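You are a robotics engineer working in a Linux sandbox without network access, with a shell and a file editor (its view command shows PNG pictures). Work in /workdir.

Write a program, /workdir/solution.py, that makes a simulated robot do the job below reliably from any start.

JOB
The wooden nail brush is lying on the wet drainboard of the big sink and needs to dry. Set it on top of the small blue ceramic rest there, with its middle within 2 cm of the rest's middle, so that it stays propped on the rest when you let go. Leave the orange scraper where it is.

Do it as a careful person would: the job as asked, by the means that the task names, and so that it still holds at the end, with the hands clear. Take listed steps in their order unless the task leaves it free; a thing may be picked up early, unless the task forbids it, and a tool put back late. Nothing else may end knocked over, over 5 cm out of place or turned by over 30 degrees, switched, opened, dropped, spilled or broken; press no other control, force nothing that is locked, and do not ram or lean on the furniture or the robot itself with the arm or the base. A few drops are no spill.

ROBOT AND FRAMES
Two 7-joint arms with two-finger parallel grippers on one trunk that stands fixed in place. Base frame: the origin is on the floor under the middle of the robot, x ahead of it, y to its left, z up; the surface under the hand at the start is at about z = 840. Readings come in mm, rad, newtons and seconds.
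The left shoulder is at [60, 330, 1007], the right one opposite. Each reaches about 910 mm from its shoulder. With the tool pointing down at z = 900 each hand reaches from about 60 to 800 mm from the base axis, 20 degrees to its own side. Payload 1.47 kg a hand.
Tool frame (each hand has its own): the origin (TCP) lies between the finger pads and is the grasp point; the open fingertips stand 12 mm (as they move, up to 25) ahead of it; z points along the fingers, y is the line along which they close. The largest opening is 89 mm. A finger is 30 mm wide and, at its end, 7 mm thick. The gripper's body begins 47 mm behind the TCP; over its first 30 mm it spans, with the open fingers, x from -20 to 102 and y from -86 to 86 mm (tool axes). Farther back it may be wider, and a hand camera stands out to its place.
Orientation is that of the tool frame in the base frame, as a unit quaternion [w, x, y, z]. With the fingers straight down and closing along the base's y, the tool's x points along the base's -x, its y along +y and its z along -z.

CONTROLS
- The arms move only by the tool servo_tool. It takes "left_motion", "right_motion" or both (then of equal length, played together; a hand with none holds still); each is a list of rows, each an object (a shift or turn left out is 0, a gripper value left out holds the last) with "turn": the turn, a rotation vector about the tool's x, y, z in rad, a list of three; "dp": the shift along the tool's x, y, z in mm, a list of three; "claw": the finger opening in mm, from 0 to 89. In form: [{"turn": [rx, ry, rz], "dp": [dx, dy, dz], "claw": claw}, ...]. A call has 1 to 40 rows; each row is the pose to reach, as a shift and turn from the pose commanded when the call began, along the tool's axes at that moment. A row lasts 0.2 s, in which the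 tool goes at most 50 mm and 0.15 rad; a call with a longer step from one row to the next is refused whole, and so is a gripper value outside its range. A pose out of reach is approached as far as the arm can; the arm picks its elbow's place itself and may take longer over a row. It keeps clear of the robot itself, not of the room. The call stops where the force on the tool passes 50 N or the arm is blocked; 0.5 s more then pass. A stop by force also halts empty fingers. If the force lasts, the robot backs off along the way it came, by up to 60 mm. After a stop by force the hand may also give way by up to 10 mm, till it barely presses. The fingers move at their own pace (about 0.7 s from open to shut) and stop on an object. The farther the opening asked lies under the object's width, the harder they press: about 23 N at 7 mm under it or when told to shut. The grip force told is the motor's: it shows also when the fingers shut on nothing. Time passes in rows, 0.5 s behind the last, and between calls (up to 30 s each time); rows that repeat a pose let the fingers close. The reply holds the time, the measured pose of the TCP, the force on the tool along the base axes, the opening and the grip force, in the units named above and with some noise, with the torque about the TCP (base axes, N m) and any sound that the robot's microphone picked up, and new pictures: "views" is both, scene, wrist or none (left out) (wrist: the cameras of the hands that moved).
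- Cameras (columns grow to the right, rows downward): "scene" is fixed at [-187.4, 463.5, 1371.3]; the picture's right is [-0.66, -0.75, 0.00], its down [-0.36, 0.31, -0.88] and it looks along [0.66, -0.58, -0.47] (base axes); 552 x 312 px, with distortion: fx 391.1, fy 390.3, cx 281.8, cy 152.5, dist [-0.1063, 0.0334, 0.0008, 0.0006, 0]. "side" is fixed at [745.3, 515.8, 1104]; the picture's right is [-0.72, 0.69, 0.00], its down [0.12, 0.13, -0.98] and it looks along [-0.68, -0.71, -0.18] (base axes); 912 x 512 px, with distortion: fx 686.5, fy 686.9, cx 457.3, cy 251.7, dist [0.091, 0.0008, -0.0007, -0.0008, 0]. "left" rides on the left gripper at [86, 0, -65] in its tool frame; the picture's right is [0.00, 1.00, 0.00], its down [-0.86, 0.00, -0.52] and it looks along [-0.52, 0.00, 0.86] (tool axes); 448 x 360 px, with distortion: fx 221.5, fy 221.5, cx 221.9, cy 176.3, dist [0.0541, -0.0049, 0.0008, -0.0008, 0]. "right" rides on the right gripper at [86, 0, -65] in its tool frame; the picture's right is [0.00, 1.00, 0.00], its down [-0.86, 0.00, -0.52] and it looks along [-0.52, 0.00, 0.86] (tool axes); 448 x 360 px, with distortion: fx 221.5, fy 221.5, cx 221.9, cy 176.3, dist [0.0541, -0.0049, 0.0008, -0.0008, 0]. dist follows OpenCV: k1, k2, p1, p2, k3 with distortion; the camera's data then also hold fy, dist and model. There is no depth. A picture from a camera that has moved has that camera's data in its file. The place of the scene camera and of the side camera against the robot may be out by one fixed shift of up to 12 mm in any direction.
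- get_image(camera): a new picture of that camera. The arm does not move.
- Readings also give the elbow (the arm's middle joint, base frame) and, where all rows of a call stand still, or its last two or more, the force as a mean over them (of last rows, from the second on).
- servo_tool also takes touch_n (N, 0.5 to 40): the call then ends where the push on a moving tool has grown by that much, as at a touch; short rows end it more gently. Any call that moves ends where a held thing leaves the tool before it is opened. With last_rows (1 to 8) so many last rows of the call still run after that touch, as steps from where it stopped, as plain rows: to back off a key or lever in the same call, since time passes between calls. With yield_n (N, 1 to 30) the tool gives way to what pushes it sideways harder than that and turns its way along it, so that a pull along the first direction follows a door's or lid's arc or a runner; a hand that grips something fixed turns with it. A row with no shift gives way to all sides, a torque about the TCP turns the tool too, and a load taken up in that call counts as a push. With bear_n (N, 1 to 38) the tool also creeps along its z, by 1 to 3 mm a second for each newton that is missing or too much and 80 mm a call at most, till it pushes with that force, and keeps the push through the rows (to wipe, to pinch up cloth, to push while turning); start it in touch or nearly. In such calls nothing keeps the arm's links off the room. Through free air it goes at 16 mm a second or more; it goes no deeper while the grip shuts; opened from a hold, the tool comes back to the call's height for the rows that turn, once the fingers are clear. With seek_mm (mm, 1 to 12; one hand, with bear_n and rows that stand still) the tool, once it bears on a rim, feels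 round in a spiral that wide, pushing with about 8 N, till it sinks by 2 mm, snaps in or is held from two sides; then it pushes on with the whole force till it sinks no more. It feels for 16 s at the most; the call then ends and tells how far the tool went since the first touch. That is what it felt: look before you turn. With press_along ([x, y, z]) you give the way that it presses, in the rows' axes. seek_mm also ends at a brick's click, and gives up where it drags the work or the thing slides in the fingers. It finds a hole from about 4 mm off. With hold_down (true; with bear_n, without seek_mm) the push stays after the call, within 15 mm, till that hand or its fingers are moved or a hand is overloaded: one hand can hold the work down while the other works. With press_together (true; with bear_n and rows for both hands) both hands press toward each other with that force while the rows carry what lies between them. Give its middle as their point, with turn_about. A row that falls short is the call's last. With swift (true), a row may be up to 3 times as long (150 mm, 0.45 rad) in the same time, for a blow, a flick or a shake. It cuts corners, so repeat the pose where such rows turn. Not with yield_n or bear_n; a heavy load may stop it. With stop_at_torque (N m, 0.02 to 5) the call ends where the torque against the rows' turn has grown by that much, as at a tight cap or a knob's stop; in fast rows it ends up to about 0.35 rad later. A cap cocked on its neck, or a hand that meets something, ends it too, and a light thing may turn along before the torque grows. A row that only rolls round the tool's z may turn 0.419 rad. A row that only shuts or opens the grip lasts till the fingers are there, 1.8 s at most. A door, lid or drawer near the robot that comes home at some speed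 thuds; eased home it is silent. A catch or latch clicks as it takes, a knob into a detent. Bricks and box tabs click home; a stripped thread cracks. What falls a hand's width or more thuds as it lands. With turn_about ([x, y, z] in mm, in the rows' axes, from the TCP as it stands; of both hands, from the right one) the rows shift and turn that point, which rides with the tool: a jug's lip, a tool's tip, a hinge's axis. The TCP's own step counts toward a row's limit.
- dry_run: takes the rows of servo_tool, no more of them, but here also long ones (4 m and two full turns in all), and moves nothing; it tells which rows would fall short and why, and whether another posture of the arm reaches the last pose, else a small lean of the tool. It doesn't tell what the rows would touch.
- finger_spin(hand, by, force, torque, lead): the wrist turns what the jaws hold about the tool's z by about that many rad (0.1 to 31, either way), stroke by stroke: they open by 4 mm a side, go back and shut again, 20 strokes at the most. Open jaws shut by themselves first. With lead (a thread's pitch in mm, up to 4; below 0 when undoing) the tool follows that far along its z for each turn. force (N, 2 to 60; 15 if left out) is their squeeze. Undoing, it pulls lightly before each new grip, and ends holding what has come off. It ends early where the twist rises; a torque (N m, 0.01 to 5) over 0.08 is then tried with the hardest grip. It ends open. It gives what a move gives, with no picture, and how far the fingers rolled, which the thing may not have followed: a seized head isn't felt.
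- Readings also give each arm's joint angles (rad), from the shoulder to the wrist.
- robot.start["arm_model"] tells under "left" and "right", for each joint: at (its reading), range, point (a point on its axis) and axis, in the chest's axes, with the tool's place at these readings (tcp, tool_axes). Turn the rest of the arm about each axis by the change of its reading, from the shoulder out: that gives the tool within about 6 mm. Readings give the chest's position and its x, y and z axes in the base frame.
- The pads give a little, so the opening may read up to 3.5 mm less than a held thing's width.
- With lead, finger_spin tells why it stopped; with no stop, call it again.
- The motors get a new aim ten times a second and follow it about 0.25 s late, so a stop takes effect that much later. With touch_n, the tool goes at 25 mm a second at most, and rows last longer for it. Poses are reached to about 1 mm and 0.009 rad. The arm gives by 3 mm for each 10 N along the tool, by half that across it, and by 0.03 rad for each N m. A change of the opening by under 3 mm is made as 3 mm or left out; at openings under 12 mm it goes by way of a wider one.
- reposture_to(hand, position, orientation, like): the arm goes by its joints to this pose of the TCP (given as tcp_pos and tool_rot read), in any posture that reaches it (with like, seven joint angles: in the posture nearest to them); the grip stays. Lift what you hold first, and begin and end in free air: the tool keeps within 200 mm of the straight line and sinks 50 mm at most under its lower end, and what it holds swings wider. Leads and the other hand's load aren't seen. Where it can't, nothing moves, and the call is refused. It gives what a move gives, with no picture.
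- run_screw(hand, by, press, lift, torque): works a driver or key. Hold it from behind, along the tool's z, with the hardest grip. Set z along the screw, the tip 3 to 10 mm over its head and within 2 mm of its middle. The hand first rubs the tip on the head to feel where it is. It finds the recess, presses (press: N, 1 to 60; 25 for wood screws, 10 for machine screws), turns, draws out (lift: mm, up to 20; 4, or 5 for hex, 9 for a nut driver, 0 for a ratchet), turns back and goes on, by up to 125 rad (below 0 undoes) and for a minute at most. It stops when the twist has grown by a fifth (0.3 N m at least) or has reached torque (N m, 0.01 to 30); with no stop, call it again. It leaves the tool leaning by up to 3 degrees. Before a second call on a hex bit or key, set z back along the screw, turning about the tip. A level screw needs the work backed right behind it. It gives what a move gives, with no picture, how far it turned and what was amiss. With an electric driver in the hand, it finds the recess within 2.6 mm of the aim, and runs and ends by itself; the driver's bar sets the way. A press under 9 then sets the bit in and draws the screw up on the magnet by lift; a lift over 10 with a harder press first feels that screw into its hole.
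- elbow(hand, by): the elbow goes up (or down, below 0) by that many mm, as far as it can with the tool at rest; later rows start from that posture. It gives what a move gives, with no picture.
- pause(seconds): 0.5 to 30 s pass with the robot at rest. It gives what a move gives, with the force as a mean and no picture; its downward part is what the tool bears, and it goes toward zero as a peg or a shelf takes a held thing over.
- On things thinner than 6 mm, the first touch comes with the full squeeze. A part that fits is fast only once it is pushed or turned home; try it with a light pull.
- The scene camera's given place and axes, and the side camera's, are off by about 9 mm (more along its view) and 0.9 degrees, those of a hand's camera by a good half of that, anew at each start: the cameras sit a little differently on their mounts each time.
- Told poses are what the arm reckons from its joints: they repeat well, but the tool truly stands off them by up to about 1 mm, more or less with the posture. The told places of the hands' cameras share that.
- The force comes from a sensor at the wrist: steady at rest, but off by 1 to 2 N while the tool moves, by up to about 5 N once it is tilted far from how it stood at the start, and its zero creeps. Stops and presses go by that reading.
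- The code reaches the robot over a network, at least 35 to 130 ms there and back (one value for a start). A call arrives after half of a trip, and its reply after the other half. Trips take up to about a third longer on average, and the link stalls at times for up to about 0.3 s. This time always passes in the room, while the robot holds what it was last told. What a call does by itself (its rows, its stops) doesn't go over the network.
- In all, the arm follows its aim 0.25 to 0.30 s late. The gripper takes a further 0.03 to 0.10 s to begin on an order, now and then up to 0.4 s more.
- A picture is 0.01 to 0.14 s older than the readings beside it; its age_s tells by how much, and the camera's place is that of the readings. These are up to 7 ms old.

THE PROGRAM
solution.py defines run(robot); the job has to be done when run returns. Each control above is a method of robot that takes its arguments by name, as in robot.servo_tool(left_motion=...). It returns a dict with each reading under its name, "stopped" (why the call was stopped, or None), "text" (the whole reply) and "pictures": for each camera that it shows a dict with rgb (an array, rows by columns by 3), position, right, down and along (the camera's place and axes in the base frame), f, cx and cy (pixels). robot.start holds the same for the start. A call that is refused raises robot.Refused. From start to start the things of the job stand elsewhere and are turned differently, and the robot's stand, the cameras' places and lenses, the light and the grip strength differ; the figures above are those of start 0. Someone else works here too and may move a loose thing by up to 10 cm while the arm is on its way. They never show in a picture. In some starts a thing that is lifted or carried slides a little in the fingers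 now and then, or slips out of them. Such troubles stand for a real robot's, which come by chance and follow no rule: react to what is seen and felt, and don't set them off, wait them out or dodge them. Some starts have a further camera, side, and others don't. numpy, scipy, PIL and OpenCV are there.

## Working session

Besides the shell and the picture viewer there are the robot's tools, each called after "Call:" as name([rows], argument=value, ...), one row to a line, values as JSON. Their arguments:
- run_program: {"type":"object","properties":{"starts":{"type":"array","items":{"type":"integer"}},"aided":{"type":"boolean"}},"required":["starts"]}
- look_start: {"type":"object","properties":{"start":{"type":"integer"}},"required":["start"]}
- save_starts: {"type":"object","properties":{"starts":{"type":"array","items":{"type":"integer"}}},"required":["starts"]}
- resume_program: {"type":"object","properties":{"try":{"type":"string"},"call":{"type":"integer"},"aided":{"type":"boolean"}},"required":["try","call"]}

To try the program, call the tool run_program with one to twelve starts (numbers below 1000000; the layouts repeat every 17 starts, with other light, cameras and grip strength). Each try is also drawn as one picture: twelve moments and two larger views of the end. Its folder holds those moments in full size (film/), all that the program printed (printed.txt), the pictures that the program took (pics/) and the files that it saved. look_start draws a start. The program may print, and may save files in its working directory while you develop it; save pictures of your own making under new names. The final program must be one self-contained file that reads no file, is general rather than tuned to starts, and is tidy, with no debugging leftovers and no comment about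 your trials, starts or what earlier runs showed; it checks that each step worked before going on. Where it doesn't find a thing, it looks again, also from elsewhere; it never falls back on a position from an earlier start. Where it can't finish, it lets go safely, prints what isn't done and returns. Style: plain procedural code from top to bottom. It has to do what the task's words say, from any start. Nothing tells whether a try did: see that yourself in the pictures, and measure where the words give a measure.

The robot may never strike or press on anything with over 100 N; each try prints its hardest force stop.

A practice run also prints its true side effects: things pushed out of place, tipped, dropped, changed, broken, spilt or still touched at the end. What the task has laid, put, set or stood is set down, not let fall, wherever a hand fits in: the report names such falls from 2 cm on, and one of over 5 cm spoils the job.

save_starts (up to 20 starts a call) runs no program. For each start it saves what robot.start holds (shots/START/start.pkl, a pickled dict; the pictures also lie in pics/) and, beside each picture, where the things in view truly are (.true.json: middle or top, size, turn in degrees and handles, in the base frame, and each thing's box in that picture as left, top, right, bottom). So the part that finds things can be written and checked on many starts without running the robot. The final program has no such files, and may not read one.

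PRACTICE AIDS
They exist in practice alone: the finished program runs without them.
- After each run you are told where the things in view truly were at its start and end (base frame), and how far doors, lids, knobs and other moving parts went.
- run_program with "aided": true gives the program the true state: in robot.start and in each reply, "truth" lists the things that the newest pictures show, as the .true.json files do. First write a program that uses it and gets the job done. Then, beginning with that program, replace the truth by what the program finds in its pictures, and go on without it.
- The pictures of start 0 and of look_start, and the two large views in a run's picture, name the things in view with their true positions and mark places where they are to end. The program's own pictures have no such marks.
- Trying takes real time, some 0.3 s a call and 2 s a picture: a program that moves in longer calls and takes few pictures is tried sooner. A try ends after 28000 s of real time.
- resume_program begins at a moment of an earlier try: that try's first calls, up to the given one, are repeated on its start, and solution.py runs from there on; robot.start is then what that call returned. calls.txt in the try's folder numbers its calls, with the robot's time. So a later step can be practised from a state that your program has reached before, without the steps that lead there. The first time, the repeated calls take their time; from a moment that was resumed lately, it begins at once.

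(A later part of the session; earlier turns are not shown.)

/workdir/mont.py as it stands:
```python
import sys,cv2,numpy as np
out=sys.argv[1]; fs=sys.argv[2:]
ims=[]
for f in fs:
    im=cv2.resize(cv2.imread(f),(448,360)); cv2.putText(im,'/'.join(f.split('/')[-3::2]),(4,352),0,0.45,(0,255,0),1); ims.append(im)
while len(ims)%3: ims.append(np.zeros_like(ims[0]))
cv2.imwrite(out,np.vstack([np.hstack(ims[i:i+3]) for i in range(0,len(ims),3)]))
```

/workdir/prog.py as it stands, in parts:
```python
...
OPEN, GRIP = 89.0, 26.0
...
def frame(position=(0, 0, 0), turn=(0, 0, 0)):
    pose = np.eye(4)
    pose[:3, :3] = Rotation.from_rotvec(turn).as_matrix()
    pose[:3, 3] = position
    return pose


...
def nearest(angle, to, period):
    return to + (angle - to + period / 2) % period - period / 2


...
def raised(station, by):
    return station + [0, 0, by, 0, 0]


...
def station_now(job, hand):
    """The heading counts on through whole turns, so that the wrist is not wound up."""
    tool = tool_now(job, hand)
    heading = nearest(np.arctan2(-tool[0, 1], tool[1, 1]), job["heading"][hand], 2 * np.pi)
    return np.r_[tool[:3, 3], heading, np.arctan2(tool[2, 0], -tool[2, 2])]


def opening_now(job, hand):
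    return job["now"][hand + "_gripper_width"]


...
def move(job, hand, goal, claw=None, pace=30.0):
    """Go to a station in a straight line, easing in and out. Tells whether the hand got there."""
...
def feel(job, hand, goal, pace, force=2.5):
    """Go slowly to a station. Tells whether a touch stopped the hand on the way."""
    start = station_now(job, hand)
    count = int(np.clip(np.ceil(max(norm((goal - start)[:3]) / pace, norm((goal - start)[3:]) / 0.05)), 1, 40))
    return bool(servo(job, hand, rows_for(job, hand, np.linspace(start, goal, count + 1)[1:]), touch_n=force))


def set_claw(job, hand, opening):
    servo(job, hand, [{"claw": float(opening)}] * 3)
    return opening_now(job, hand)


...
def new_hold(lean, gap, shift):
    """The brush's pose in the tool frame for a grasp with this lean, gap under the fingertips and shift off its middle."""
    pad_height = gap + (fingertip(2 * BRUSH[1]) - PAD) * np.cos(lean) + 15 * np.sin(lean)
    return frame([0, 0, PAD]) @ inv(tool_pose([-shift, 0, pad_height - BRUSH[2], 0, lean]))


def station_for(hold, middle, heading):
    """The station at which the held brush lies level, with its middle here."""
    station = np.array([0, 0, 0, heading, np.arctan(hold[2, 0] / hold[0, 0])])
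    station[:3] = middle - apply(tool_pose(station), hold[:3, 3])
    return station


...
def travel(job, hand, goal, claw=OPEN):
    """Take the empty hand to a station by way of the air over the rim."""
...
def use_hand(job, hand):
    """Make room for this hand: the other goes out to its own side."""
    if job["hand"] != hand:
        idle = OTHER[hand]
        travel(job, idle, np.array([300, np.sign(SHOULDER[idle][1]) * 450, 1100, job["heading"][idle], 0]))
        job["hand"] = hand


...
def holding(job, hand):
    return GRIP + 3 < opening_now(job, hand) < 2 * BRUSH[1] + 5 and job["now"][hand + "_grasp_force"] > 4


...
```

```bash
cd /workdir && cat > sl.sh <<'EOF'
grep -v "fixed\|mount" runs/$1/log.txt | cut -c1-${2:-200}
EOF
sh sl.sh 012_start0; echo ======; sh sl.sh 013_start16; echo =====; sh sl.sh 014_start16
```

```text
    board [ 252.5 -213.5] -70.7 0.13
    board [282. 221.] 0.3 0.64
    spot_brush hand [402.6 -35.4 856.8] h-0.4 roll76.4 pitch-0.1 ERR [-0.4 -1.4 -0.2] -0.4 truetilt 77 q0.77
    spot_brush hand None q0.00
    spot_brush hand [403.3 -36.7 855.1] h0.3 roll81.5 pitch1.0 ERR [ 0.3 -2.7 -1.9] 0.3 truetilt 77 q1.05
    spot_rest hand None q0.00
    spot_rest hand None q0.00
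    spot_rest hand [357.7 133.  840. ] h-16.0 roll-0.0 pitch0.0 ERR [-1.3 -1.   0.3] 1.0 truetilt 0 q0.96
    board [282. 221.] 0.3 0.7
    spot_brush hand [402.9 -36.  853.3] h1.7 roll80.3 pitch5.9 ERR [-0.1 -2.  -3.7] 1.7 truetilt 77 q1.01
    spot_rest hand [359.5 132.4 839.9] h-16.6 roll-0.0 pitch0.0 ERR [ 0.5 -1.6  0.2] 0.4 truetilt 0 q0.83
[58.0] get_ready ('left', array([402.9 , -35.96, 867.63,   0.03,  -0.  ]), array([ 0. ,  0. , 14.3]))
    spot_brush hand [402.7 -35.3 856.9] h-0.2 roll76.5 pitch-0.3 ERR [-0.3 -1.3 -0.1] -0.2 truetilt 77 q0.86
    spot_rest hand [358.5 132.1 839.9] h-16.0 roll-0.0 pitch-0.0 ERR [-0.5 -1.9  0.2] 1.0 truetilt 0 q0.55
    spot_brush hand [402.3 -35.  857.3] h-0.1 roll76.6 pitch-0.3 ERR [-0.7 -1.   0.3] -0.1 truetilt 77 q0.83
    spot_rest hand None q0.00
    spot_brush hand [399.9 -34.5 860.8] h-0.1 roll80.2 pitch-3.7 ERR [-3.1 -0.5  3.8] -0.1 truetilt 77 q0.84
    spot_rest hand None q0.00
    hold True [ 0.8  0.1 12.1] pitch -2.0 w 34.0 [401.2 -35.3 859.6] h-0.4 roll90.6 pitch-1.6 ERR [-1.8 -0.3  1.6] -0.4 truetilt 91
[76.0] pick_up True
[76.0] choose_placing (array([359.75, 132.75, 883.46,   1.28,  -0.03]), 'room', array([53.7]), 'off', array([ 0. ,  0. , 31.4]), 'phi', -90)
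   [81.8] stopped: stopped in row 11 (left hand): the held thing left the tool; the commanded pose is now the measured one [384.6  137.6  899.6    0.96  -0.02]
[81.8] carry False [384.6  137.6  899.6    0.96  -0.02]
    hold False [ 0.8  0.1 12.1] pitch -2.0 w 23.2 [401.2 -35.3 859.6] h-0.4 roll90.6 pitch-1.6 ERR [  26.2 -161.3    2.6] -55.4 truetilt 77
The brush has slipped out of the fingers; looking for it.
[83.2] put_back None
    spot_brush hand [374.2 126.  857.4] h54.7 roll76.6 pitch-1.4 ERR [ 0.2 -0.   0.4] -0.3 truetilt 77 q0.94
    spot_brush hand None q0.00
[89.8] search True
[89.8] get_ready ('left', array([374.25, 125.98, 881.74,   0.95,  -0.  ]), array([ 0. ,  0. , 24.3]))
    spot_brush hand [374.9 126.2 856.3] h54.7 roll76.6 pitch1.1 ERR [ 0.9  0.2 -0.7] -0.3 truetilt 77 q0.81
    spot_rest hand [338.7 149.4 839.9] h-5.4 roll-0.0 pitch-0.0 ERR [ 0.7 -1.6  0.2] 0.6 truetilt 0 q0.86
Things are not where they were, or the way to the brush is blocked; planning anew.
[94.2] pick_up False
[96.6] get_ready ('left', array([374.93, 126.15, 880.59,   0.95,  -0.  ]), array([ 0. ,  0. , 24.3]))
    spot_brush hand [374.1 125.6 858.3] h54.4 roll77.1 pitch-2.3 ERR [ 0.1 -0.4  1.3] -0.6 truetilt 77 q0.86
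    spot_rest hand [338.6 149.2 840. ] h-6.2 roll-0.0 pitch-0.0 ERR [ 0.6 -1.8  0.3] -0.2 truetilt 0 q0.80
    spot_brush hand [374.1 125.9 858.1] h54.7 roll76.7 pitch-0.8 ERR [ 0.1 -0.1  1.1] -0.3 truetilt 77 q0.92
    spot_rest hand [339.2 149.6 840. ] h-5.7 roll-0.0 pitch-0.0 ERR [ 1.2 -1.4  0.3] 0.3 truetilt 0 q0.56
    spot_brush hand [372.1 124.3 862. ] h54.8 roll80.7 pitch-4.4 ERR [-1.9 -1.7  5. ] -0.2 truetilt 77 q0.85
    spot_rest hand None q0.00
    hold True [ 0.7 -0.4 23.9] pitch -1.9 w 35.2 [374.  125.1 859.7] h54.5 roll84.2 pitch-1.9 ERR [-1.  -0.9  1.7] -0.5 truetilt 83
[112.3] pick_up True
[112.3] choose_placing (array([338.24, 149.2 , 895.24,   1.46,  -0.03]), 'room', array([42.8]), 'off', array([ 0. , -0. , 31.4]), 'phi', -90)
   [115.6] stopped: stopped in row 3 (left hand): the held thing left the tool; the commanded pose is now the measured one [373.9  125.8  910.2    0.95   0.  ]
[115.6] carry False [373.9  125.8  910.2    0.95   0.  ]
    hold False [ 0.7 -0.4 23.9] pitch -1.9 w 26.0 [374.  125.1 859.7] h54.5 roll84.2 pitch-1.9 ERR [-2.  -2.9  1.7] -1.5 truetilt 90
The brush has slipped out of the fingers; looking for it.
[117.2] put_back None
    spot_brush hand [376.8 127.9 855.2] h55.9 roll86.9 pitch4.0 ERR [ 0.8 -0.1 -2.8] -0.1 truetilt 90 q1.00
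    spot_brush hand None q0.00
[122.4] search True
[122.4] get_ready ('left', array([376.77, 127.89, 879.5 ,   0.98,  -0.  ]), array([ 0. ,  0. , 24.3]))
    spot_brush hand [376.4 128.  856.7] h56.0 roll86.6 pitch0.7 ERR [ 0.4  0.  -1.3] 0.0 truetilt 90 q1.00
    spot_rest hand [338.  150.5 840. ] h-4.8 roll-0.0 pitch-0.0 ERR [ 0.  -0.5  0.3] 0.2 truetilt 0 q0.74
    spot_brush hand [377.9 128.2 853.4] h55.9 roll81.2 pitch5.2 ERR [ 1.9  0.2 -4.6] -0.1 truetilt 90 q0.92
    spot_rest hand [338.2 150.4 839.8] h-5.2 roll-0.0 pitch-0.0 ERR [ 0.2 -0.6  0.1] -0.2 truetilt 0 q0.63
    spot_brush hand [375.  127.1 859.6] h56.0 roll89.6 pitch-1.6 ERR [-1.  -0.9  1.6] 0.0 truetilt 90 q0.93
    spot_rest hand None q0.00
    hold True [ 1.9  0.3 20.8] pitch -1.4 w 34.0 [377.3 125.9 859.6] h55.9 roll89.5 pitch-1.5 ERR [-0.7 -1.1  1.6] -0.1 truetilt 90
[140.5] pick_up True
[140.5] choose_placing (array([338.47, 151.82, 892.21,   1.49,  -0.03]), 'room', array([42.9]), 'off', array([ 0. ,  0. , 31.4]), 'phi', -90)
[145.9] carry True [344.   217.   908.1    1.48  -0.02]
    hold True [ 2.   0.3 20.5] pitch -1.5 w 34.0 [343.5 215.5 887.6] h85.0 roll89.9 pitch-0.1 ERR [-0.5 -1.5  1.6] -0.0 truetilt 90
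    spot_rest hand [337.6 150.4 839.2] h-2.2 roll0.0 pitch0.0 ERR [-0.4  0.4 -0.5] 0.8 truetilt 0 q0.86
[146.7] choose_placing (array([337.94, 151.83, 891.08,   1.53,  -0.03]), 'room', array([42.7]), 'off', array([ 0. ,  0. , 31.4]), 'phi', -90)
[150.4] carry True [337.2  151.2  906.9    1.53  -0.03]
    hold True [ 2.   0.3 20.4] pitch -1.5 w 34.0 [337.  150.2 886.4] h87.7 roll89.1 pitch0.0 ERR [-1.  -0.8  1.4] -0.3 truetilt 89
    spot_rest hand None q0.00
   [156.5] stopped: stopped in row 4 (left hand): the force on the tool changed by as much as was asked; the commanded pose now li [337.9  151.3  895.4    1.53  -0.02]
    hold True [ 2.   0.3 20.4] pitch -1.5 w 34.0 [337.6 149.6 874.9] h87.7 roll89.5 pitch-0.3 ERR [-0.4 -1.4  1.9] -0.3 truetilt 90
[157.4] lower_onto_rest False
[157.4] choose_placing (array([337.96, 151.81, 891.06,   1.53,  -0.03]), 'room', array([42.8]), 'off', array([ 0. ,  0. , 31.4]), 'phi', -90)
[161.8] carry True [339.9  217.6  906.6    1.53  -0.03]
    hold True [ 2.   0.3 20.5] pitch -1.5 w 34.0 [339.9 215.8 886.3] h87.6 roll89.2 pitch0.1 ERR [-1.1 -1.2  2.3] -0.4 truetilt 90
    spot_rest hand [337.8 151.1 839.1] h-2.8 roll0.0 pitch-0.0 ERR [-0.2  1.1 -0.6] 0.2 truetilt 0 q0.93
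[162.6] choose_placing (array([338.19, 152.49, 891.07,   1.52,  -0.03]), 'room', array([42.9]), 'off', array([-0. ,  0. , 31.4]), 'phi', 90)
[165.7] carry True [338.6  152.3  906.8    1.52  -0.02]
    hold True [ 2.   0.3 20.5] pitch -1.4 w 34.0 [338.1 151.2 886.2] h87.2 roll89.7 pitch-0.1 ERR [-0.9 -1.8  2.2] 0.2 truetilt 90
    spot_rest hand None q0.00
   [171.7] stopped: stopped in row 4 (left hand): the force on the tool changed by as much as was asked; the commanded pose now li [338.3  152.1  895.2    1.52  -0.03]
    hold True [ 2.   0.3 20.4] pitch -1.5 w 34.0 [338.4 151.7 875. ] h87.2 roll89.8 pitch-0.1 ERR [-0.6 -1.3  2. ] 0.2 truetilt 90
[172.5] lower_onto_rest False
[172.5] choose_placing (array([338.21, 152.47, 891.01,   1.52,  -0.03]), 'room', array([42.9]), 'off', array([-0. ,  0. , 31.4]), 'phi', 90)
[176.6] carry True [316.1  218.7  907.     1.52  -0.03]
    hold True [ 2.   0.3 20.4] pitch -1.5 w 34.0 [315.8 216.8 886.7] h87.3 roll89.8 pitch-0.1 ERR [-0.2 -1.2  1.7] 0.3 truetilt 90
    spot_rest hand [338.2 151.  839.4] h-2.7 roll0.0 pitch0.0 ERR [ 0.2  1.  -0.3] 0.3 truetilt 0 q0.82
[177.4] choose_placing (array([338.61, 152.4 , 891.28,   1.52,  -0.03]), 'room', array([43.3]), 'off', array([ 0. ,  0. , 31.4]), 'phi', -90)
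[180.7] carry True [338.4  152.6  907.2    1.52  -0.03]
    hold True [ 2.   0.3 20.5] pitch -1.5 w 34.0 [338.  151.1 886.5] h86.8 roll89.2 pitch-0.1 ERR [-1.  -0.9  1.5] -0.2 truetilt 89
    spot_rest hand None q0.00
   [186.7] stopped: stopped in row 4 (left hand): the force on the tool changed by as much as was asked; the commanded pose now li [338.6  152.2  895.4    1.53  -0.02]
    hold True [ 2.   0.3 20.3] pitch -1.6 w 34.0 [338.4 150.6 875. ] h87.4 roll89.7 pitch-0.5 ERR [-0.6 -1.4  2. ] 0.4 truetilt 90
[187.5] lower_onto_rest False
[187.5] choose_placing (array([338.64, 152.41, 891.18,   1.52,  -0.03]), 'room', array([43.3]), 'off', array([ 0. ,  0. , 31.4]), 'phi', -90)
[191.6] carry True [367.2  216.6  907.3    1.52  -0.03]
    hold True [ 2.   0.3 20.5] pitch -1.5 w 34.0 [366.3 215.2 886.6] h86.8 roll89.6 pitch0.4 ERR [-0.7 -0.8  1.6] -0.2 truetilt 90
    spot_rest hand [338.6 150.2 839. ] h-2.8 roll0.0 pitch0.0 ERR [-0.4  0.2 -0.7] 0.2 truetilt 0 q0.72
[192.4] choose_placing (array([338.91, 151.6 , 890.95,   1.52,  -0.03]), 'room', array([43.6]), 'off', array([ 0. ,  0. , 31.4]), 'phi', -90)
[195.6] carry True [339.   151.4  907.2    1.52  -0.02]
    hold True [ 2.   0.3 20.5] pitch -1.5 w 34.0 [338.5 150.1 886.3] h86.9 roll89.6 pitch-0.2 ERR [-0.5 -0.9  1.3] -0.1 truetilt 90
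    spot_rest hand None q0.00
   [201.7] stopped: stopped in row 4 (left hand): the force on the tool changed by as much as was asked; the commanded pose now li [339.1  151.6  895.4    1.53  -0.02]
    hold True [ 2.   0.3 20.4] pitch -1.6 w 34.0 [338.7 150.1 875. ] h87.3 roll89.7 pitch-0.3 ERR [-0.3 -0.9  2. ] 0.3 truetilt 90
[202.5] lower_onto_rest False
[202.5] choose_placing (array([338.97, 151.58, 890.84,   1.52,  -0.03]), 'room', array([43.6]), 'off', array([ 0. ,  0. , 31.4]), 'phi', -90)
[206.7] carry True [342.   217.2  906.6    1.52  -0.03]
    hold True [ 2.   0.3 20.5] pitch -1.5 w 34.0 [342.  215.5 886.3] h86.9 roll89.3 pitch0.3 ERR [-1.  -1.5  1.3] -0.1 truetilt 89
    spot_rest hand [338.8 150.1 839.1] h-2.9 roll0.0 pitch0.0 ERR [-0.2  0.1 -0.6] 0.1 truetilt 0 q0.83
[207.5] choose_placing (array([339.14, 151.5 , 890.98,   1.52,  -0.03]), 'room', array([43.8]), 'off', array([ 0. ,  0. , 31.4]), 'phi', -90)
[210.8] carry True [338.7  151.3  907.7    1.52  -0.02]
    hold True [ 2.   0.3 20.5] pitch -1.4 w 34.0 [338.4 150.2 886.7] h86.9 roll89.7 pitch-0.1 ERR [-0.6 -0.8  1.7] -0.1 truetilt 90
    spot_rest hand None q0.00
   [216.7] stopped: stopped in row 4 (left hand): the force on the tool changed by as much as was asked; the commanded pose now li [339.2  151.   895.4    1.52  -0.03]
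    hold True [ 2.   0.3 20.4] pitch -1.6 w 34.0 [339.8 150.5 874.9] h86.9 roll89.6 pitch0.2 ERR [-0.2 -1.5  1.9] -0.1 truetilt 90
[217.6] lower_onto_rest False
[217.6] choose_placing (array([339.14, 151.44, 890.96,   1.52,  -0.03]), 'room', array([43.8]), 'off', array([ 0. ,  0. , 31.4]), 'phi', -90)
[221.7] carry True [341.5  217.4  907.2    1.53  -0.03]
    hold True [ 2.   0.3 20.5] pitch -1.5 w 34.0 [341.4 215.7 886.8] h87.3 roll89.4 pitch0.0 ERR [-0.6 -1.3  1.8] 0.3 truetilt 90
    spot_rest hand [339.  150.7 839. ] h-3.0 roll0.0 pitch0.0 ERR [ 0.   0.7 -0.7] 0.0 truetilt 0 q0.93
[222.6] choose_placing (array([339.37, 152.14, 890.95,   1.52,  -0.03]), 'room', array([44.]), 'off', array([ 0. , -0. , 31.4]), 'phi', -90)
[225.6] carry True [339.4  151.5  906.4    1.52  -0.03]
    hold True [ 2.   0.3 20.4] pitch -1.6 w 34.0 [338.9 150.7 885.8] h86.9 roll89.9 pitch0.4 ERR [-1.1 -1.3  1.8] -0.1 truetilt 90
    spot_rest hand None q0.00
   [231.7] stopped: stopped in row 5 (left hand): the force on the tool changed by as much as was asked; the commanded pose now li [339.2  151.7  895.3    1.52  -0.02]
    hold True [ 2.   0.3 20.4] pitch -1.6 w 34.0 [339.4 150.7 875.1] h86.9 roll89.8 pitch-0.6 ERR [-0.6 -1.3  2.1] -0.1 truetilt 90
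[232.5] lower_onto_rest False
Setting the brush down again.
[237.1] carry True [378.3  127.   911.3    0.98   0.  ]
   [240.9] stopped: stopped in row 16 (left hand): the force on the tool changed by as much as was asked; the commanded pose now l [378.3  126.9  884.7    0.98   0.  ]
[242.3] put_back None
    spot_brush hand [378.4 126.6 853.9] h55.7 roll87.2 pitch7.5 ERR [ 0.4  0.6 -4.1] -0.3 truetilt 90 q0.97
    spot_brush hand None q0.00
[249.0] search True
    spot_rest hand [340.  149.2 840. ] h-2.3 roll-0.0 pitch-0.0 ERR [ 1.  -0.8  0.3] 0.7 truetilt 0 q0.69
    spot_rest hand None q0.00
[252.9] search True
[252.9] get_ready ('left', array([380.2 , 129.26, 881.18,   0.97,   0.25]), array([-3.6,  0. , 27.2]))
    spot_brush hand [378.7 125.8 858.5] h56.1 roll86.9 pitch-3.6 ERR [ 0.7 -0.2  0.5] 0.1 truetilt 90 q1.01
    spot_rest hand [340.  148.8 840. ] h-2.7 roll-0.0 pitch0.0 ERR [ 1.  -1.2  0.3] 0.3 truetilt 0 q0.88
Things are not where they were, or the way to the brush is blocked; planning anew.
[256.5] pick_up False
[258.7] get_ready ('left', array([378.69, 125.81, 882.79,   0.98,  -0.  ]), array([ 0. ,  0. , 24.3]))
    spot_brush hand [378.7 126.9 855.1] h55.9 roll86.7 pitch2.0 ERR [ 0.7  0.9 -2.9] -0.1 truetilt 90 q1.00
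    spot_rest hand [339.9 149.3 839.9] h-2.8 roll-0.0 pitch-0.0 ERR [ 0.9 -0.7  0.2] 0.2 truetilt 0 q0.86
    spot_brush hand [379.3 125.9 854.7] h55.7 roll81.0 pitch3.9 ERR [ 1.3 -0.1 -3.3] -0.3 truetilt 90 q0.92
    spot_rest hand [339.8 149.  839.9] h-2.6 roll-0.0 pitch-0.0 ERR [ 0.8 -1.   0.2] 0.4 truetilt 0 q0.61
    spot_brush hand [377.  125.5 859.6] h55.7 roll89.7 pitch-1.6 ERR [-1.  -0.5  1.6] -0.3 truetilt 90 q0.91
    spot_rest hand None q0.00
    hold True [ 2.3  0.3 20.4] pitch -1.8 w 34.0 [378.3 124.6 859.4] h55.2 roll90.1 pitch-1.5 ERR [-1.7 -0.4  1.4] 0.2 truetilt 91
[275.1] pick_up True
[275.1] choose_placing (array([340.23, 151.  , 891.81,   1.52,  -0.03]), 'room', array([45.]), 'off', array([ 0. ,  0. , 31.4]), 'phi', -90)
[280.1] carry True [343.6  216.2  907.3    1.52  -0.03]
    hold True [ 2.4  0.4 20.2] pitch -1.6 w 34.0 [343.3 214.  887.2] h87.1 roll90.6 pitch0.0 ERR [-0.7 -1.   1.2] 0.1 truetilt 91
    spot_rest hand [340.6 149.6 839. ] h-1.0 roll0.0 pitch0.0 ERR [ 0.6  0.6 -0.7] -0.0 truetilt 0 q0.92
[280.9] choose_placing (array([340.95, 151.37, 890.66,   1.55,  -0.03]), 'room', array([46.]), 'off', array([-0. ,  0. , 31.4]), 'phi', -90)
[284.3] carry True [340.4  151.4  907.3    1.55  -0.03]
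    hold True [ 2.4  0.4 20.1] pitch -1.7 w 34.0 [340.1 149.6 886.9] h88.6 roll90.1 pitch-0.0 ERR [-0.9 -1.4  1.9] -0.4 truetilt 90
    spot_rest hand None q0.00
   [290.3] stopped: stopped in row 3 (left hand): the force on the tool changed by as much as was asked; the commanded pose now li [341.6  150.6  895.     1.55  -0.03]
    hold True [ 2.4  0.4 20.1] pitch -1.6 w 34.0 [340.5 149.6 874.7] h88.6 roll90.1 pitch-0.1 ERR [-0.5 -1.4  1.7] -0.4 truetilt 90
[291.1] lower_onto_rest False
[291.1] choose_placing (array([340.98, 151.4 , 890.56,   1.55,  -0.03]), 'room', array([46.]), 'off', array([-0. ,  0. , 31.4]), 'phi', -90)
[295.5] carry True [341.5  216.1  906.5    1.56  -0.03]
    hold True [ 2.4  0.4 20.1] pitch -1.6 w 34.0 [341.1 214.4 886.2] h89.1 roll90.2 pitch0.2 ERR [-0.9 -0.6  1.2] 0.1 truetilt 91
    spot_rest hand [340.3 150.1 838.8] h-1.8 roll0.0 pitch0.0 ERR [ 0.3  1.1 -0.9] -0.8 truetilt 0 q0.89
[296.3] choose_placing (array([340.76, 151.95, 890.39,   1.54,  -0.03]), 'room', array([45.6]), 'off', array([-0. , -0. , 31.4]), 'phi', -90)
[299.9] carry True [341.1  150.6  906.5    1.54  -0.03]
    hold True [ 2.3  0.3 22.1] pitch -1.5 w 34.0 [340.9 149.7 884. ] h88.0 roll89.9 pitch0.2 ERR [-0.1 -1.3  2. ] -0.0 truetilt 90
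    spot_rest hand None q0.00
   [306.0] stopped: stopped in row 5 (left hand): the force on the tool changed by as much as was asked; the commanded pose now li [341.   152.1  897.2    1.55  -0.03]
    hold True [ 2.3  0.3 22. ] pitch -1.7 w 34.0 [340.9 150.2 875.2] h88.5 roll89.9 pitch-0.1 ERR [-0.1 -0.8  2.2] -0.5 truetilt 90
[306.8] lower_onto_rest False
[306.8] choose_placing (array([340.74, 151.8 , 892.29,   1.54,  -0.03]), 'room', array([45.8]), 'off', array([-0. , -0. , 31.4]), 'phi', -90)
[311.1] carry True [317.5  217.6  907.4    1.54  -0.04]
    hold True [ 2.3  0.3 22. ] pitch -1.6 w 34.0 [317.5 215.7 885.4] h88.0 roll89.7 pitch0.3 ERR [-0.5 -1.3  1.4] -0.0 truetilt 90
    spot_rest hand [340.5 148.9 839.7] h-1.7 roll0.0 pitch0.0 ERR [ 0.5 -0.1 -0. ] -0.7 truetilt 0 q0.73
[311.9] choose_placing (array([340.89, 150.59, 893.15,   1.54,  -0.03]), 'room', array([46.]), 'off', array([ 0. ,  0. , 31.4]), 'phi', -90)
[315.0] carry True [340.8  150.8  909.9    1.53  -0.03]
    hold True [ 2.3  0.3 22. ] pitch -1.7 w 34.0 [340.3 149.3 887.4] h88.0 roll90.1 pitch-0.1 ERR [-0.7 -1.7  1.4] -0.0 truetilt 90
    spot_rest hand None q0.00
   [321.3] stopped: stopped in row 5 (left hand): the force on the tool changed by as much as was asked; the commanded pose now li [340.7  149.7  897.     1.54  -0.03]
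    hold True [ 2.3  0.3 22. ] pitch -1.7 w 34.0 [340.4 148.1 874.9] h88.0 roll90.1 pitch0.0 ERR [-0.6 -0.9  1.9] -0.0 truetilt 90
[322.3] lower_onto_rest True
[326.3] let_go True
    spot_brush hand [341.3 150.2 869.9] h87.8 roll86.4 pitch5.0 ERR [ 0.3  0.2 -3.1] -0.2 truetilt 90 q0.87
    spot_rest hand None q0.00
[334.2] stays_on_rest True
The brush lies on the rest.
======
    board [224.  225.5] -0.3 0.61
    spot_brush hand [419.1 219.6 866.3] h-10.0 roll80.4 pitch-6.3 ERR [-17.9  37.6   9.3] -4.0 truetilt 180 q0.54
    spot_brush hand [437.  182.5 857.4] h-6.2 roll-179.2 pitch-0.3 ERR [0.  0.5 0.4] -0.2 truetilt 180 q1.02
    spot_rest hand None q0.00
    spot_rest hand [376.5  64.9 840. ] h76.4 roll-0.0 pitch0.0 ERR [-0.5  0.9  0.3] 0.4 truetilt 0 q0.89
    board [225.5 224. ] 0.0 0.62
    spot_brush hand [433.1 176.9 858.3] h-2.7 roll-179.6 pitch1.5 ERR [-3.9 -5.1  1.3] 3.3 truetilt 180 q0.86
    spot_rest hand [376.5  63.  840. ] h77.0 roll-0.0 pitch-0.0 ERR [-0.5 -1.   0.3] 1.0 truetilt 0 q0.84
[39.6] get_ready ('right', array([433.11, 176.9 , 871.62,  -0.05,  -0.  ]), array([ 0. ,  0. , 13.3]))
    spot_brush hand [437.6 181.7 856.5] h-6.4 roll179.6 pitch0.4 ERR [ 0.6 -0.3 -0.5] -0.4 truetilt 180 q1.00
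    spot_rest hand [376.9  63.  839.8] h76.6 roll-0.0 pitch0.0 ERR [-0.1 -1.   0.1] 0.6 truetilt 0 q0.78
    spot_brush hand [437.6 182.1 857.4] h-6.2 roll179.9 pitch-0.7 ERR [0.6 0.1 0.4] -0.2 truetilt 180 q0.93
    spot_rest hand [380.   72.2 839.9] h75.9 roll-0.0 pitch0.0 ERR [3.  8.2 0.2] -0.1 truetilt 0 q0.44
    spot_brush hand [430.8 182.8 857.6] h-6.3 roll179.7 pitch-0.1 ERR [-6.2  0.8  0.6] -0.3 truetilt 180 q0.61
    spot_rest hand None q0.00
    hold True [-1.1  0.1 23.9] pitch -20.2 w 35.9 [438.3 182.  847.5] h-6.4 roll179.6 pitch-20.1 ERR [ 1.3  0.  -9.5] -0.4 truetilt 180
[58.0] pick_up True
[58.0] choose_placing (array([379.  ,  71.97, 893.2 ,  -1.81,  -0.35]), 'room', array([126.8]), 'off', array([ 0. , -0. , 31.4]), 'phi', 0)
[66.2] carry True [364.5   12.6  909.5   -1.8   -0.36]
    hold True [-0.2 -0.  23.5] pitch -10.9 w 35.9 [362.2   4.9 887.8] h-103.4 roll179.9 pitch9.7 ERR [-0.8 -3.1 -5.2] -0.4 truetilt 159
    spot_rest hand [376.7  61.8 840.9] h75.8 roll0.0 pitch0.0 ERR [-0.3 -2.2  1.2] -0.2 truetilt 0 q0.81
[66.9] choose_placing (array([377.84,  66.29, 895.35,  -1.82,  -0.19]), 'room', array([125.1]), 'off', array([-0. ,  0. , 31.4]), 'phi', 0)
[70.2] carry True [377.6   66.5  911.3   -1.82  -0.19]
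    hold True [-0.1  0.  25.9] pitch -16.1 w 35.9 [376.4  61.4 886.3] h-104.1 roll-179.7 pitch-5.3 ERR [-0.6 -2.6 -7.7] -0.1 truetilt 169
    spot_rest hand None q0.00
   [77.6] stopped: stopped in row 9 (right hand): the force on the tool changed by as much as was asked; the commanded pose now l [378.7   68.9  897.4   -1.82  -0.28]
    hold True [-0.2  0.  25.9] pitch -14.1 w 35.9 [376.9  61.7 872.6] h-104.1 roll179.9 pitch1.9 ERR [-0.1 -3.3 -7.4] -0.1 truetilt 164
[78.4] lower_onto_rest True
[82.4] let_go True
    spot_brush hand [376.4  63.  871.8] h74.9 roll-178.7 pitch0.3 ERR [ 0.4 -0.  -0.2] -0.1 truetilt 180 q0.88
    spot_rest hand None q0.00
[90.0] stays_on_rest True
The brush lies on the rest.
=====
    board [219. 230.] -0.3 0.45
    spot_brush hand [422.4 182.8 856.9] h-2.4 roll-0.5 pitch-2.2 ERR [-5.6  1.8 -0.1] -2.4 truetilt 0 q1.00
    spot_brush hand [423.7 173.2 865.5] h2.3 roll1.8 pitch-3.2 ERR [-4.3 -7.8  8.5] 2.3 truetilt 0 q0.92
    spot_rest hand [372.8  76.8 840. ] h85.0 roll-0.0 pitch-0.0 ERR [-4.2 12.8  0.3] 9.0 truetilt 0 q0.48
    spot_rest hand [377.2  60.6 840. ] h76.2 roll-0.0 pitch-0.0 ERR [ 0.2 -3.4  0.3] 0.2 truetilt 0 q0.94
    board [223.5 222.5] 0.3 0.48
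    spot_brush hand [425.2 175.8 864.2] h2.7 roll1.7 pitch-4.1 ERR [-2.8 -5.2  7.2] 2.7 truetilt 0 q0.93
    spot_rest hand [378.1  62.2 840. ] h76.0 roll-0.0 pitch-0.0 ERR [ 1.1 -1.8  0.3] 0.0 truetilt 0 q0.78
[9.8] get_ready ('right', array([425.23, 175.83, 878.49,   0.05,  -0.  ]), array([ 0. ,  0. , 14.3]))
    spot_brush hand [428.8 180.1 857. ] h-0.5 roll-0.2 pitch0.4 ERR [ 0.8 -0.9 -0. ] -0.5 truetilt 0 q1.00
    spot_rest hand [377.5  62.5 839.8] h76.3 roll-0.0 pitch0.0 ERR [ 0.5 -1.5  0.1] 0.3 truetilt 0 q0.91
    spot_brush hand [428.6 180.9 857.4] h-0.3 roll-0.1 pitch-0.4 ERR [ 0.6 -0.1  0.4] -0.3 truetilt 0 q1.00
    spot_rest hand [379.4  69.7 839.7] h73.8 roll-0.0 pitch0.0 ERR [2.4 5.7 0. ] -2.2 truetilt 0 q0.53
    spot_brush hand [428.5 181.1 857.4] h-0.3 roll-0.3 pitch-0.0 ERR [0.5 0.1 0.4] -0.3 truetilt 0 q1.00
    spot_rest hand None q0.00
    hold True [ 0.1  0.2 14.3] pitch -0.1 w 35.5 [428.3 180.7 857.6] h-0.8 roll-0.2 pitch-0.1 ERR [0.3 0.7 0.6] 0.2 truetilt 0
[28.2] pick_up True
[28.2] choose_placing (array([377.32,  62.46, 885.53,  -1.81,  -0.  ]), 'room', array([118.4]), 'off', array([ 0. ,  0. , 31.4]), 'phi', 0)
[36.0] carry True [361.5   -3.6  901.5   -1.81  -0.  ]
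    hold True [-0.4  0.2 18.6] pitch 0.2 w 35.5 [361.3  -3.8 882.7] h-103.8 roll-0.5 pitch0.3 ERR [ 0.3  0.2 -0.3] 0.2 truetilt 0
    spot_rest hand [377.5  64.  839.9] h76.6 roll0.0 pitch0.0 ERR [0.5 0.  0.2] 0.6 truetilt 0 q0.92
[36.7] choose_placing (array([377.38,  64.4 , 889.87,  -1.8 ,   0.  ]), 'room', array([120.2]), 'off', array([ 0. ,  0. , 31.4]), 'phi', 0)
[40.7] carry True [377.4  64.3 905.1  -1.8   0. ]
    hold True [-0.5  0.3 18.5] pitch 0.7 w 35.5 [377.6  63.5 886.8] h-103.3 roll-0.4 pitch0.5 ERR [ 0.6 -0.5 -0.2] -0.3 truetilt 0
    spot_rest hand None q0.00
   [47.4] stopped: stopped in row 7 (right hand): the force on the tool changed by as much as was asked; the commanded pose now l [377.5   64.5  890.6   -1.8    0.01]
    hold True [-0.5  0.4 18.7] pitch 0.5 w 35.5 [377.8  64.1 871.9] h-103.1 roll0.1 pitch-0.1 ERR [ 0.8 -0.9 -0.1] -0.1 truetilt 0
[48.2] lower_onto_rest True
[52.2] let_go True
    spot_brush hand [377.2  66.2 872.9] h76.8 roll0.4 pitch1.9 ERR [0.2 1.2 0.9] -0.2 truetilt 0 q0.87
    spot_rest hand None q0.00
[60.0] stays_on_rest True
The brush lies on the rest.
```

```bash
cd /workdir && ls runs/013_start16/pics | grep right.png | tail -9; P=runs/013_start16/pics; python3 mont.py v/m.png $(ls $P/*right.png | tail -8 | head -6) $(ls runs/012_start0/pics/*left.png | sed -n '19,21p'); ls runs/012_start0/pics/*left.png | sed -n '15,25p'
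```

```text
040_right.png
043_right.png
047_right.png
049_right.png
055_right.png
058_right.png
063_right.png
066_right.png
072_right.png
runs/012_start0/pics/097_left.png
runs/012_start0/pics/102_left.png
runs/012_start0/pics/105_left.png
runs/012_start0/pics/108_left.png
runs/012_start0/pics/111_left.png
runs/012_start0/pics/116_left.png
runs/012_start0/pics/119_left.png
runs/012_start0/pics/124_left.png
runs/012_start0/pics/128_left.png
runs/012_start0/pics/132_left.png
runs/012_start0/pics/137_left.png
```

View /workdir/v/m.png

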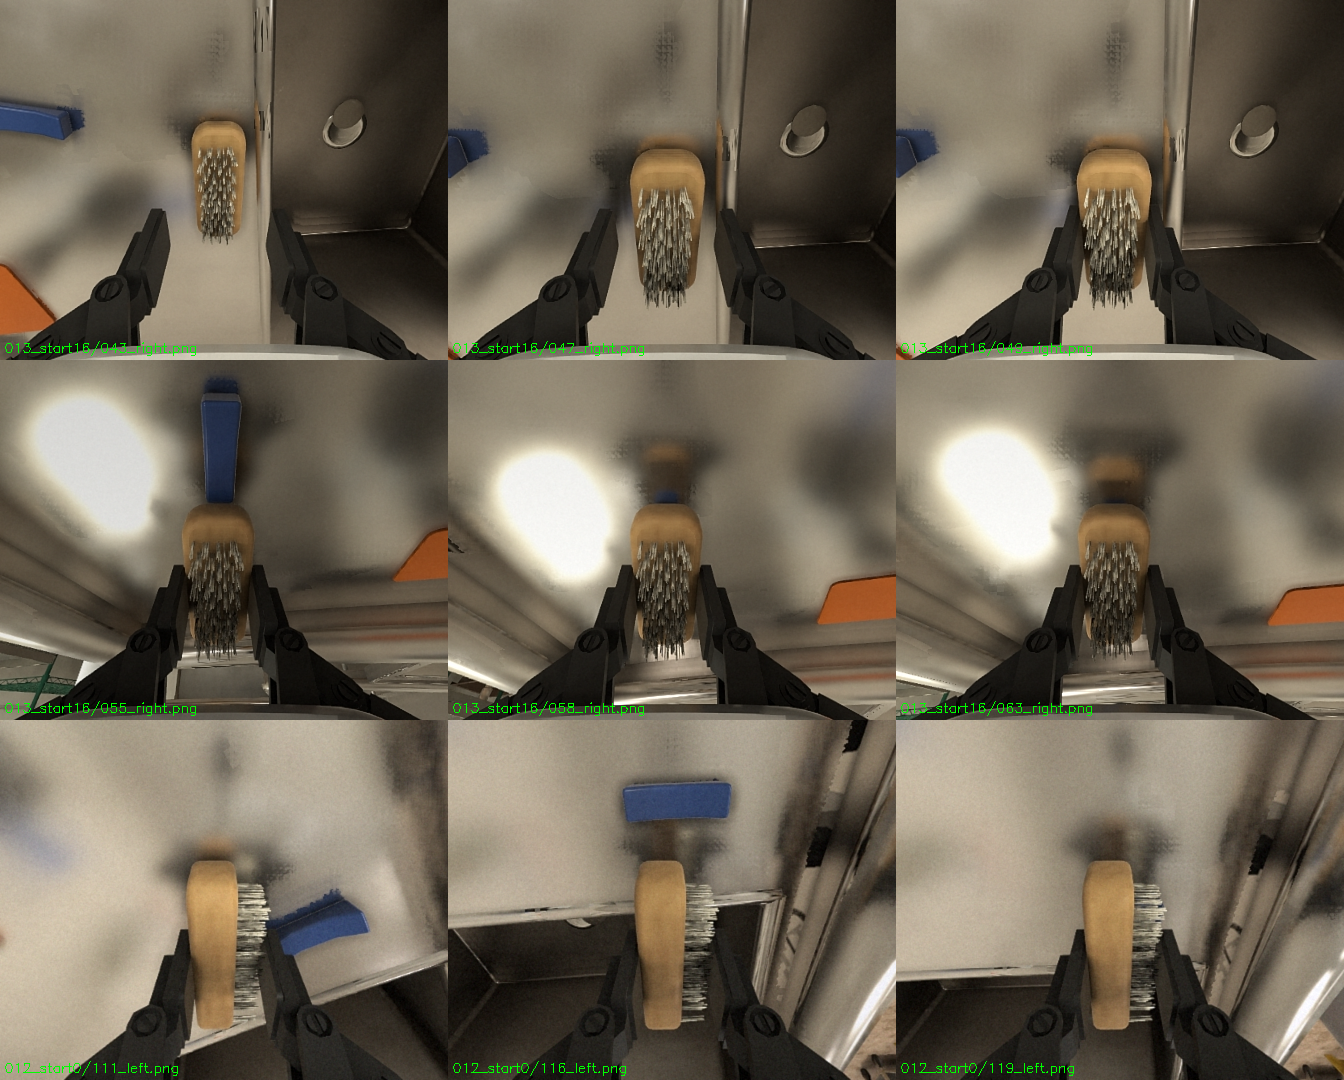

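```bash
cd /workdir && cat > exp2.py <<'EOF'

def run(robot):
    np.set_printoptions(suppress=True)
    job = {"robot": robot, "now": robot.start, "heading": {"left": 0.0, "right": 0.0},"hand":None,"board":frame([250,225,840])}
    h="right"; use_hand(job,h); L=open("log.txt","w")
    def P(*a): print(*a,file=L,flush=True)
    def tr():
        for cam in (h,"scene","left"):
            r=robot.get_image(camera=cam)
            t=[x for x in r['truth'] if x['name']=='nail brush']
            if t: return t[0]
    for gap,ht in CASES:
        hold=new_hold(0,gap,0)
        for up in (120,45,0):
            t=tr(); g=station_for(hold,np.r_[t['centre'][:2],856.7],nearest(np.radians(t['yaw']),0,np.pi))
            if up==120: travel(job,h,raised(g,up),58)
            else: move(job,h,raised(g,up),58,pace=15)
        set_claw(job,h,GRIP); t=tr(); P("CASE",gap,ht,"grasp",t['centre'],t['tilt'],opening_now(job,h),job['now']['time'])
        if not holding(job,h): set_claw(job,h,58); move(job,h,raised(g,120)); continue
        ok=move(job,h,raised(g,ht),pace=10)
        for k in range(5):
            t=tr(); s=station_now(job,h); P("  ",job['now']['time'],ok,np.round(s[:4],1),opening_now(job,h),"rel",np.round(t['centre']-s[:3],1),"z",t['centre'][2],"yaw",t['yaw'],"tilt",t['tilt'],job['now'].get('stopped'), job['now']['text'][-80:] if not ok else '')
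            if not ok or not holding(job,h) or k==4: break
            ok=move(job,h,np.r_[PTS[k%2],g[2]+ht,0,0],pace=15)
        if holding(job,h): feel(job,h,raised(station_now(job,h),-ht-5),pace=3)
        set_claw(job,h,58); move(job,h,raised(station_now(job,h),100))
PTS=[(440,-70),(340,-10)]
CASES=[(7,15),(7,31),(16,45),(7,15),(7,31),(16,45)]
EOF
cat prog.py exp2.py > solution.py
```

```text
(no output)
```

Call:
run_program(starts=[0], aided=true)

```text
start 0: the program ran to its end; ended at 126 s after 118 calls; force stops 0; side effects: none; picture: runs/015_start0/film.png
truly, at the start (base frame, mm): nail brush middle [333.0, -35.0, 857.0], turned -180.0 degrees; chopstick rest middle [359.0, 134.0, 847.0], turned -17.0 degrees; dough scraper middle [549.0, 20.0, 841.0], turned 180.0 degrees
truly, at the end (base frame, mm): nail brush middle [341.0, -9.0, 857.0], turned -180.0 degrees; chopstick rest middle [359.0, 134.0, 847.0], turned -17.0 degrees; dough scraper middle [549.0, 20.0, 841.0], turned 180.0 degrees
```

```bash
cd /workdir && cat runs/015_start0/log.txt | cut -c1-220
```

```text
CASE 7 15 grasp [333.0, -35.0, 857.0] 0 35.6 8.7
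   9.8 True [332.8 -34.4 886.1   0. ] 35.6 rel [  0.2   0.4 -14.1] z 872.0 yaw 180.0 tilt 0 None 
   12.2 True [440.5 -70.  885.8  -0. ] 35.6 rel [  0.5   0.  -13.8] z 872.0 yaw 180.0 tilt 0 None 
   14.5 True [339.2 -10.2 886.1   0. ] 35.6 rel [ -0.2   0.2 -14.1] z 872.0 yaw -180.0 tilt 0 None 
   16.8 True [440.4 -70.3 886.3  -0. ] 35.6 rel [  0.6   0.3 -14.3] z 872.0 yaw 180.0 tilt 0 None 
   19.2 True [339.6 -10.  885.7   0. ] 35.6 rel [  0.4   0.  -13.7] z 872.0 yaw -180.0 tilt 0 None 
CASE 7 31 grasp [340.0, -10.0, 857.0] 0 35.6 30.3
   31.8 True [341.   -9.5 901.8   0. ] 35.6 rel [  1.   -0.5 -13.8] z 888.0 yaw 180.0 tilt 0 None 
   34.1 True [439.5 -70.2 901.2  -0. ] 35.6 rel [  1.5   0.2 -14.2] z 887.0 yaw -180.0 tilt 1 None 
   36.5 True [340.4 -10.2 902.    0. ] 35.6 rel [  0.6   0.2 -13. ] z 889.0 yaw -180.0 tilt 0 None 
   38.8 True [440.  -70.3 902.   -0. ] 35.6 rel [  1.    0.3 -14. ] z 888.0 yaw 180.0 tilt 0 None 
   41.1 True [339.1  -9.6 902.2   0. ] 35.6 rel [  0.9  -0.4 -18.2] z 884.0 yaw -180.0 tilt 1 None 
CASE 16 45 grasp [341.0, -10.0, 857.0] 0 36.0 52.9
   54.6 True [341.7  -9.5 925.4   0. ] 36.0 rel [  0.3  -0.5 -23.4] z 902.0 yaw -179.0 tilt 0 None 
   57.0 True [440.3 -69.9 924.6   0. ] 36.0 rel [  0.7  -0.1 -23.6] z 901.0 yaw 180.0 tilt 0 None 
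   59.3 True [339.3 -10.3 925.    0. ] 36.0 rel [ -0.3   0.3 -23. ] z 902.0 yaw 180.0 tilt 0 None 
   61.8 True [440.1 -70.3 924.9   0. ] 36.0 rel [ -0.1   0.3 -26.9] z 898.0 yaw -180.0 tilt 0 None 
   64.1 True [339.7  -9.4 924.9   0. ] 36.0 rel [  0.3   0.4 -26.9] z 898.0 yaw -180.0 tilt 0 None 
CASE 7 15 grasp [341.0, -9.0, 857.0] 0 35.6 76.9
   78.0 True [340.4  -8.6 885.5   0. ] 35.6 rel [  0.6  -0.4 -14.5] z 871.0 yaw -180.0 tilt 1 None 
   80.4 True [440.5 -70.9 886.   -0. ] 35.6 rel [  0.5  -0.1 -14. ] z 872.0 yaw 180.0 tilt 1 None 
   82.7 True [339.3  -9.  887.3  -0. ] 35.6 rel [  0.7   0.  -14.3] z 873.0 yaw -180.0 tilt 0 None 
   85.1 True [440.6 -70.7 885.5   0. ] 35.6 rel [ -0.6  -0.3 -14.5] z 871.0 yaw 180.0 tilt 1 None 
   87.4 True [339.8  -9.3 885.4  -0. ] 35.6 rel [  0.2   0.3 -19.4] z 866.0 yaw -180.0 tilt 0 None 
CASE 7 31 grasp [340.0, -9.0, 857.0] 0 35.6 97.9
   99.5 False [339.9  -8.8 901.6  -0. ] 25.6 rel [ -0.9   2.8 -44.6] z 857.0 yaw -179.0 tilt 0 stopped in row 4 (right hand): the held thing left the tool; the commanded pose is now the measured one  hand): the held thin
CASE 16 45 grasp [339.0, -6.0, 857.0] 0 36.0 108.6
   110.3 True [338.7  -6.  924.8   0. ] 36.0 rel [  0.3   0.  -23.8] z 901.0 yaw -179.0 tilt 0 None 
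   112.6 True [440.  -70.3 924.5   0. ] 36.0 rel [  0.    0.3 -27.5] z 897.0 yaw -180.0 tilt 1 None 
   115.0 True [339.7  -9.5 925.6   0. ] 36.0 rel [  0.3  -0.5 -26.6] z 899.0 yaw -180.0 tilt 0 None 
   117.3 True [440.4 -71.2 924.9  -0. ] 36.0 rel [  0.6   0.2 -26.9] z 898.0 yaw 180.0 tilt 0 None 
   119.7 True [339.4  -9.6 925.8   0. ] 36.0 rel [  0.6  -0.4 -26.8] z 899.0 yaw -180.0 tilt 0 None 
```

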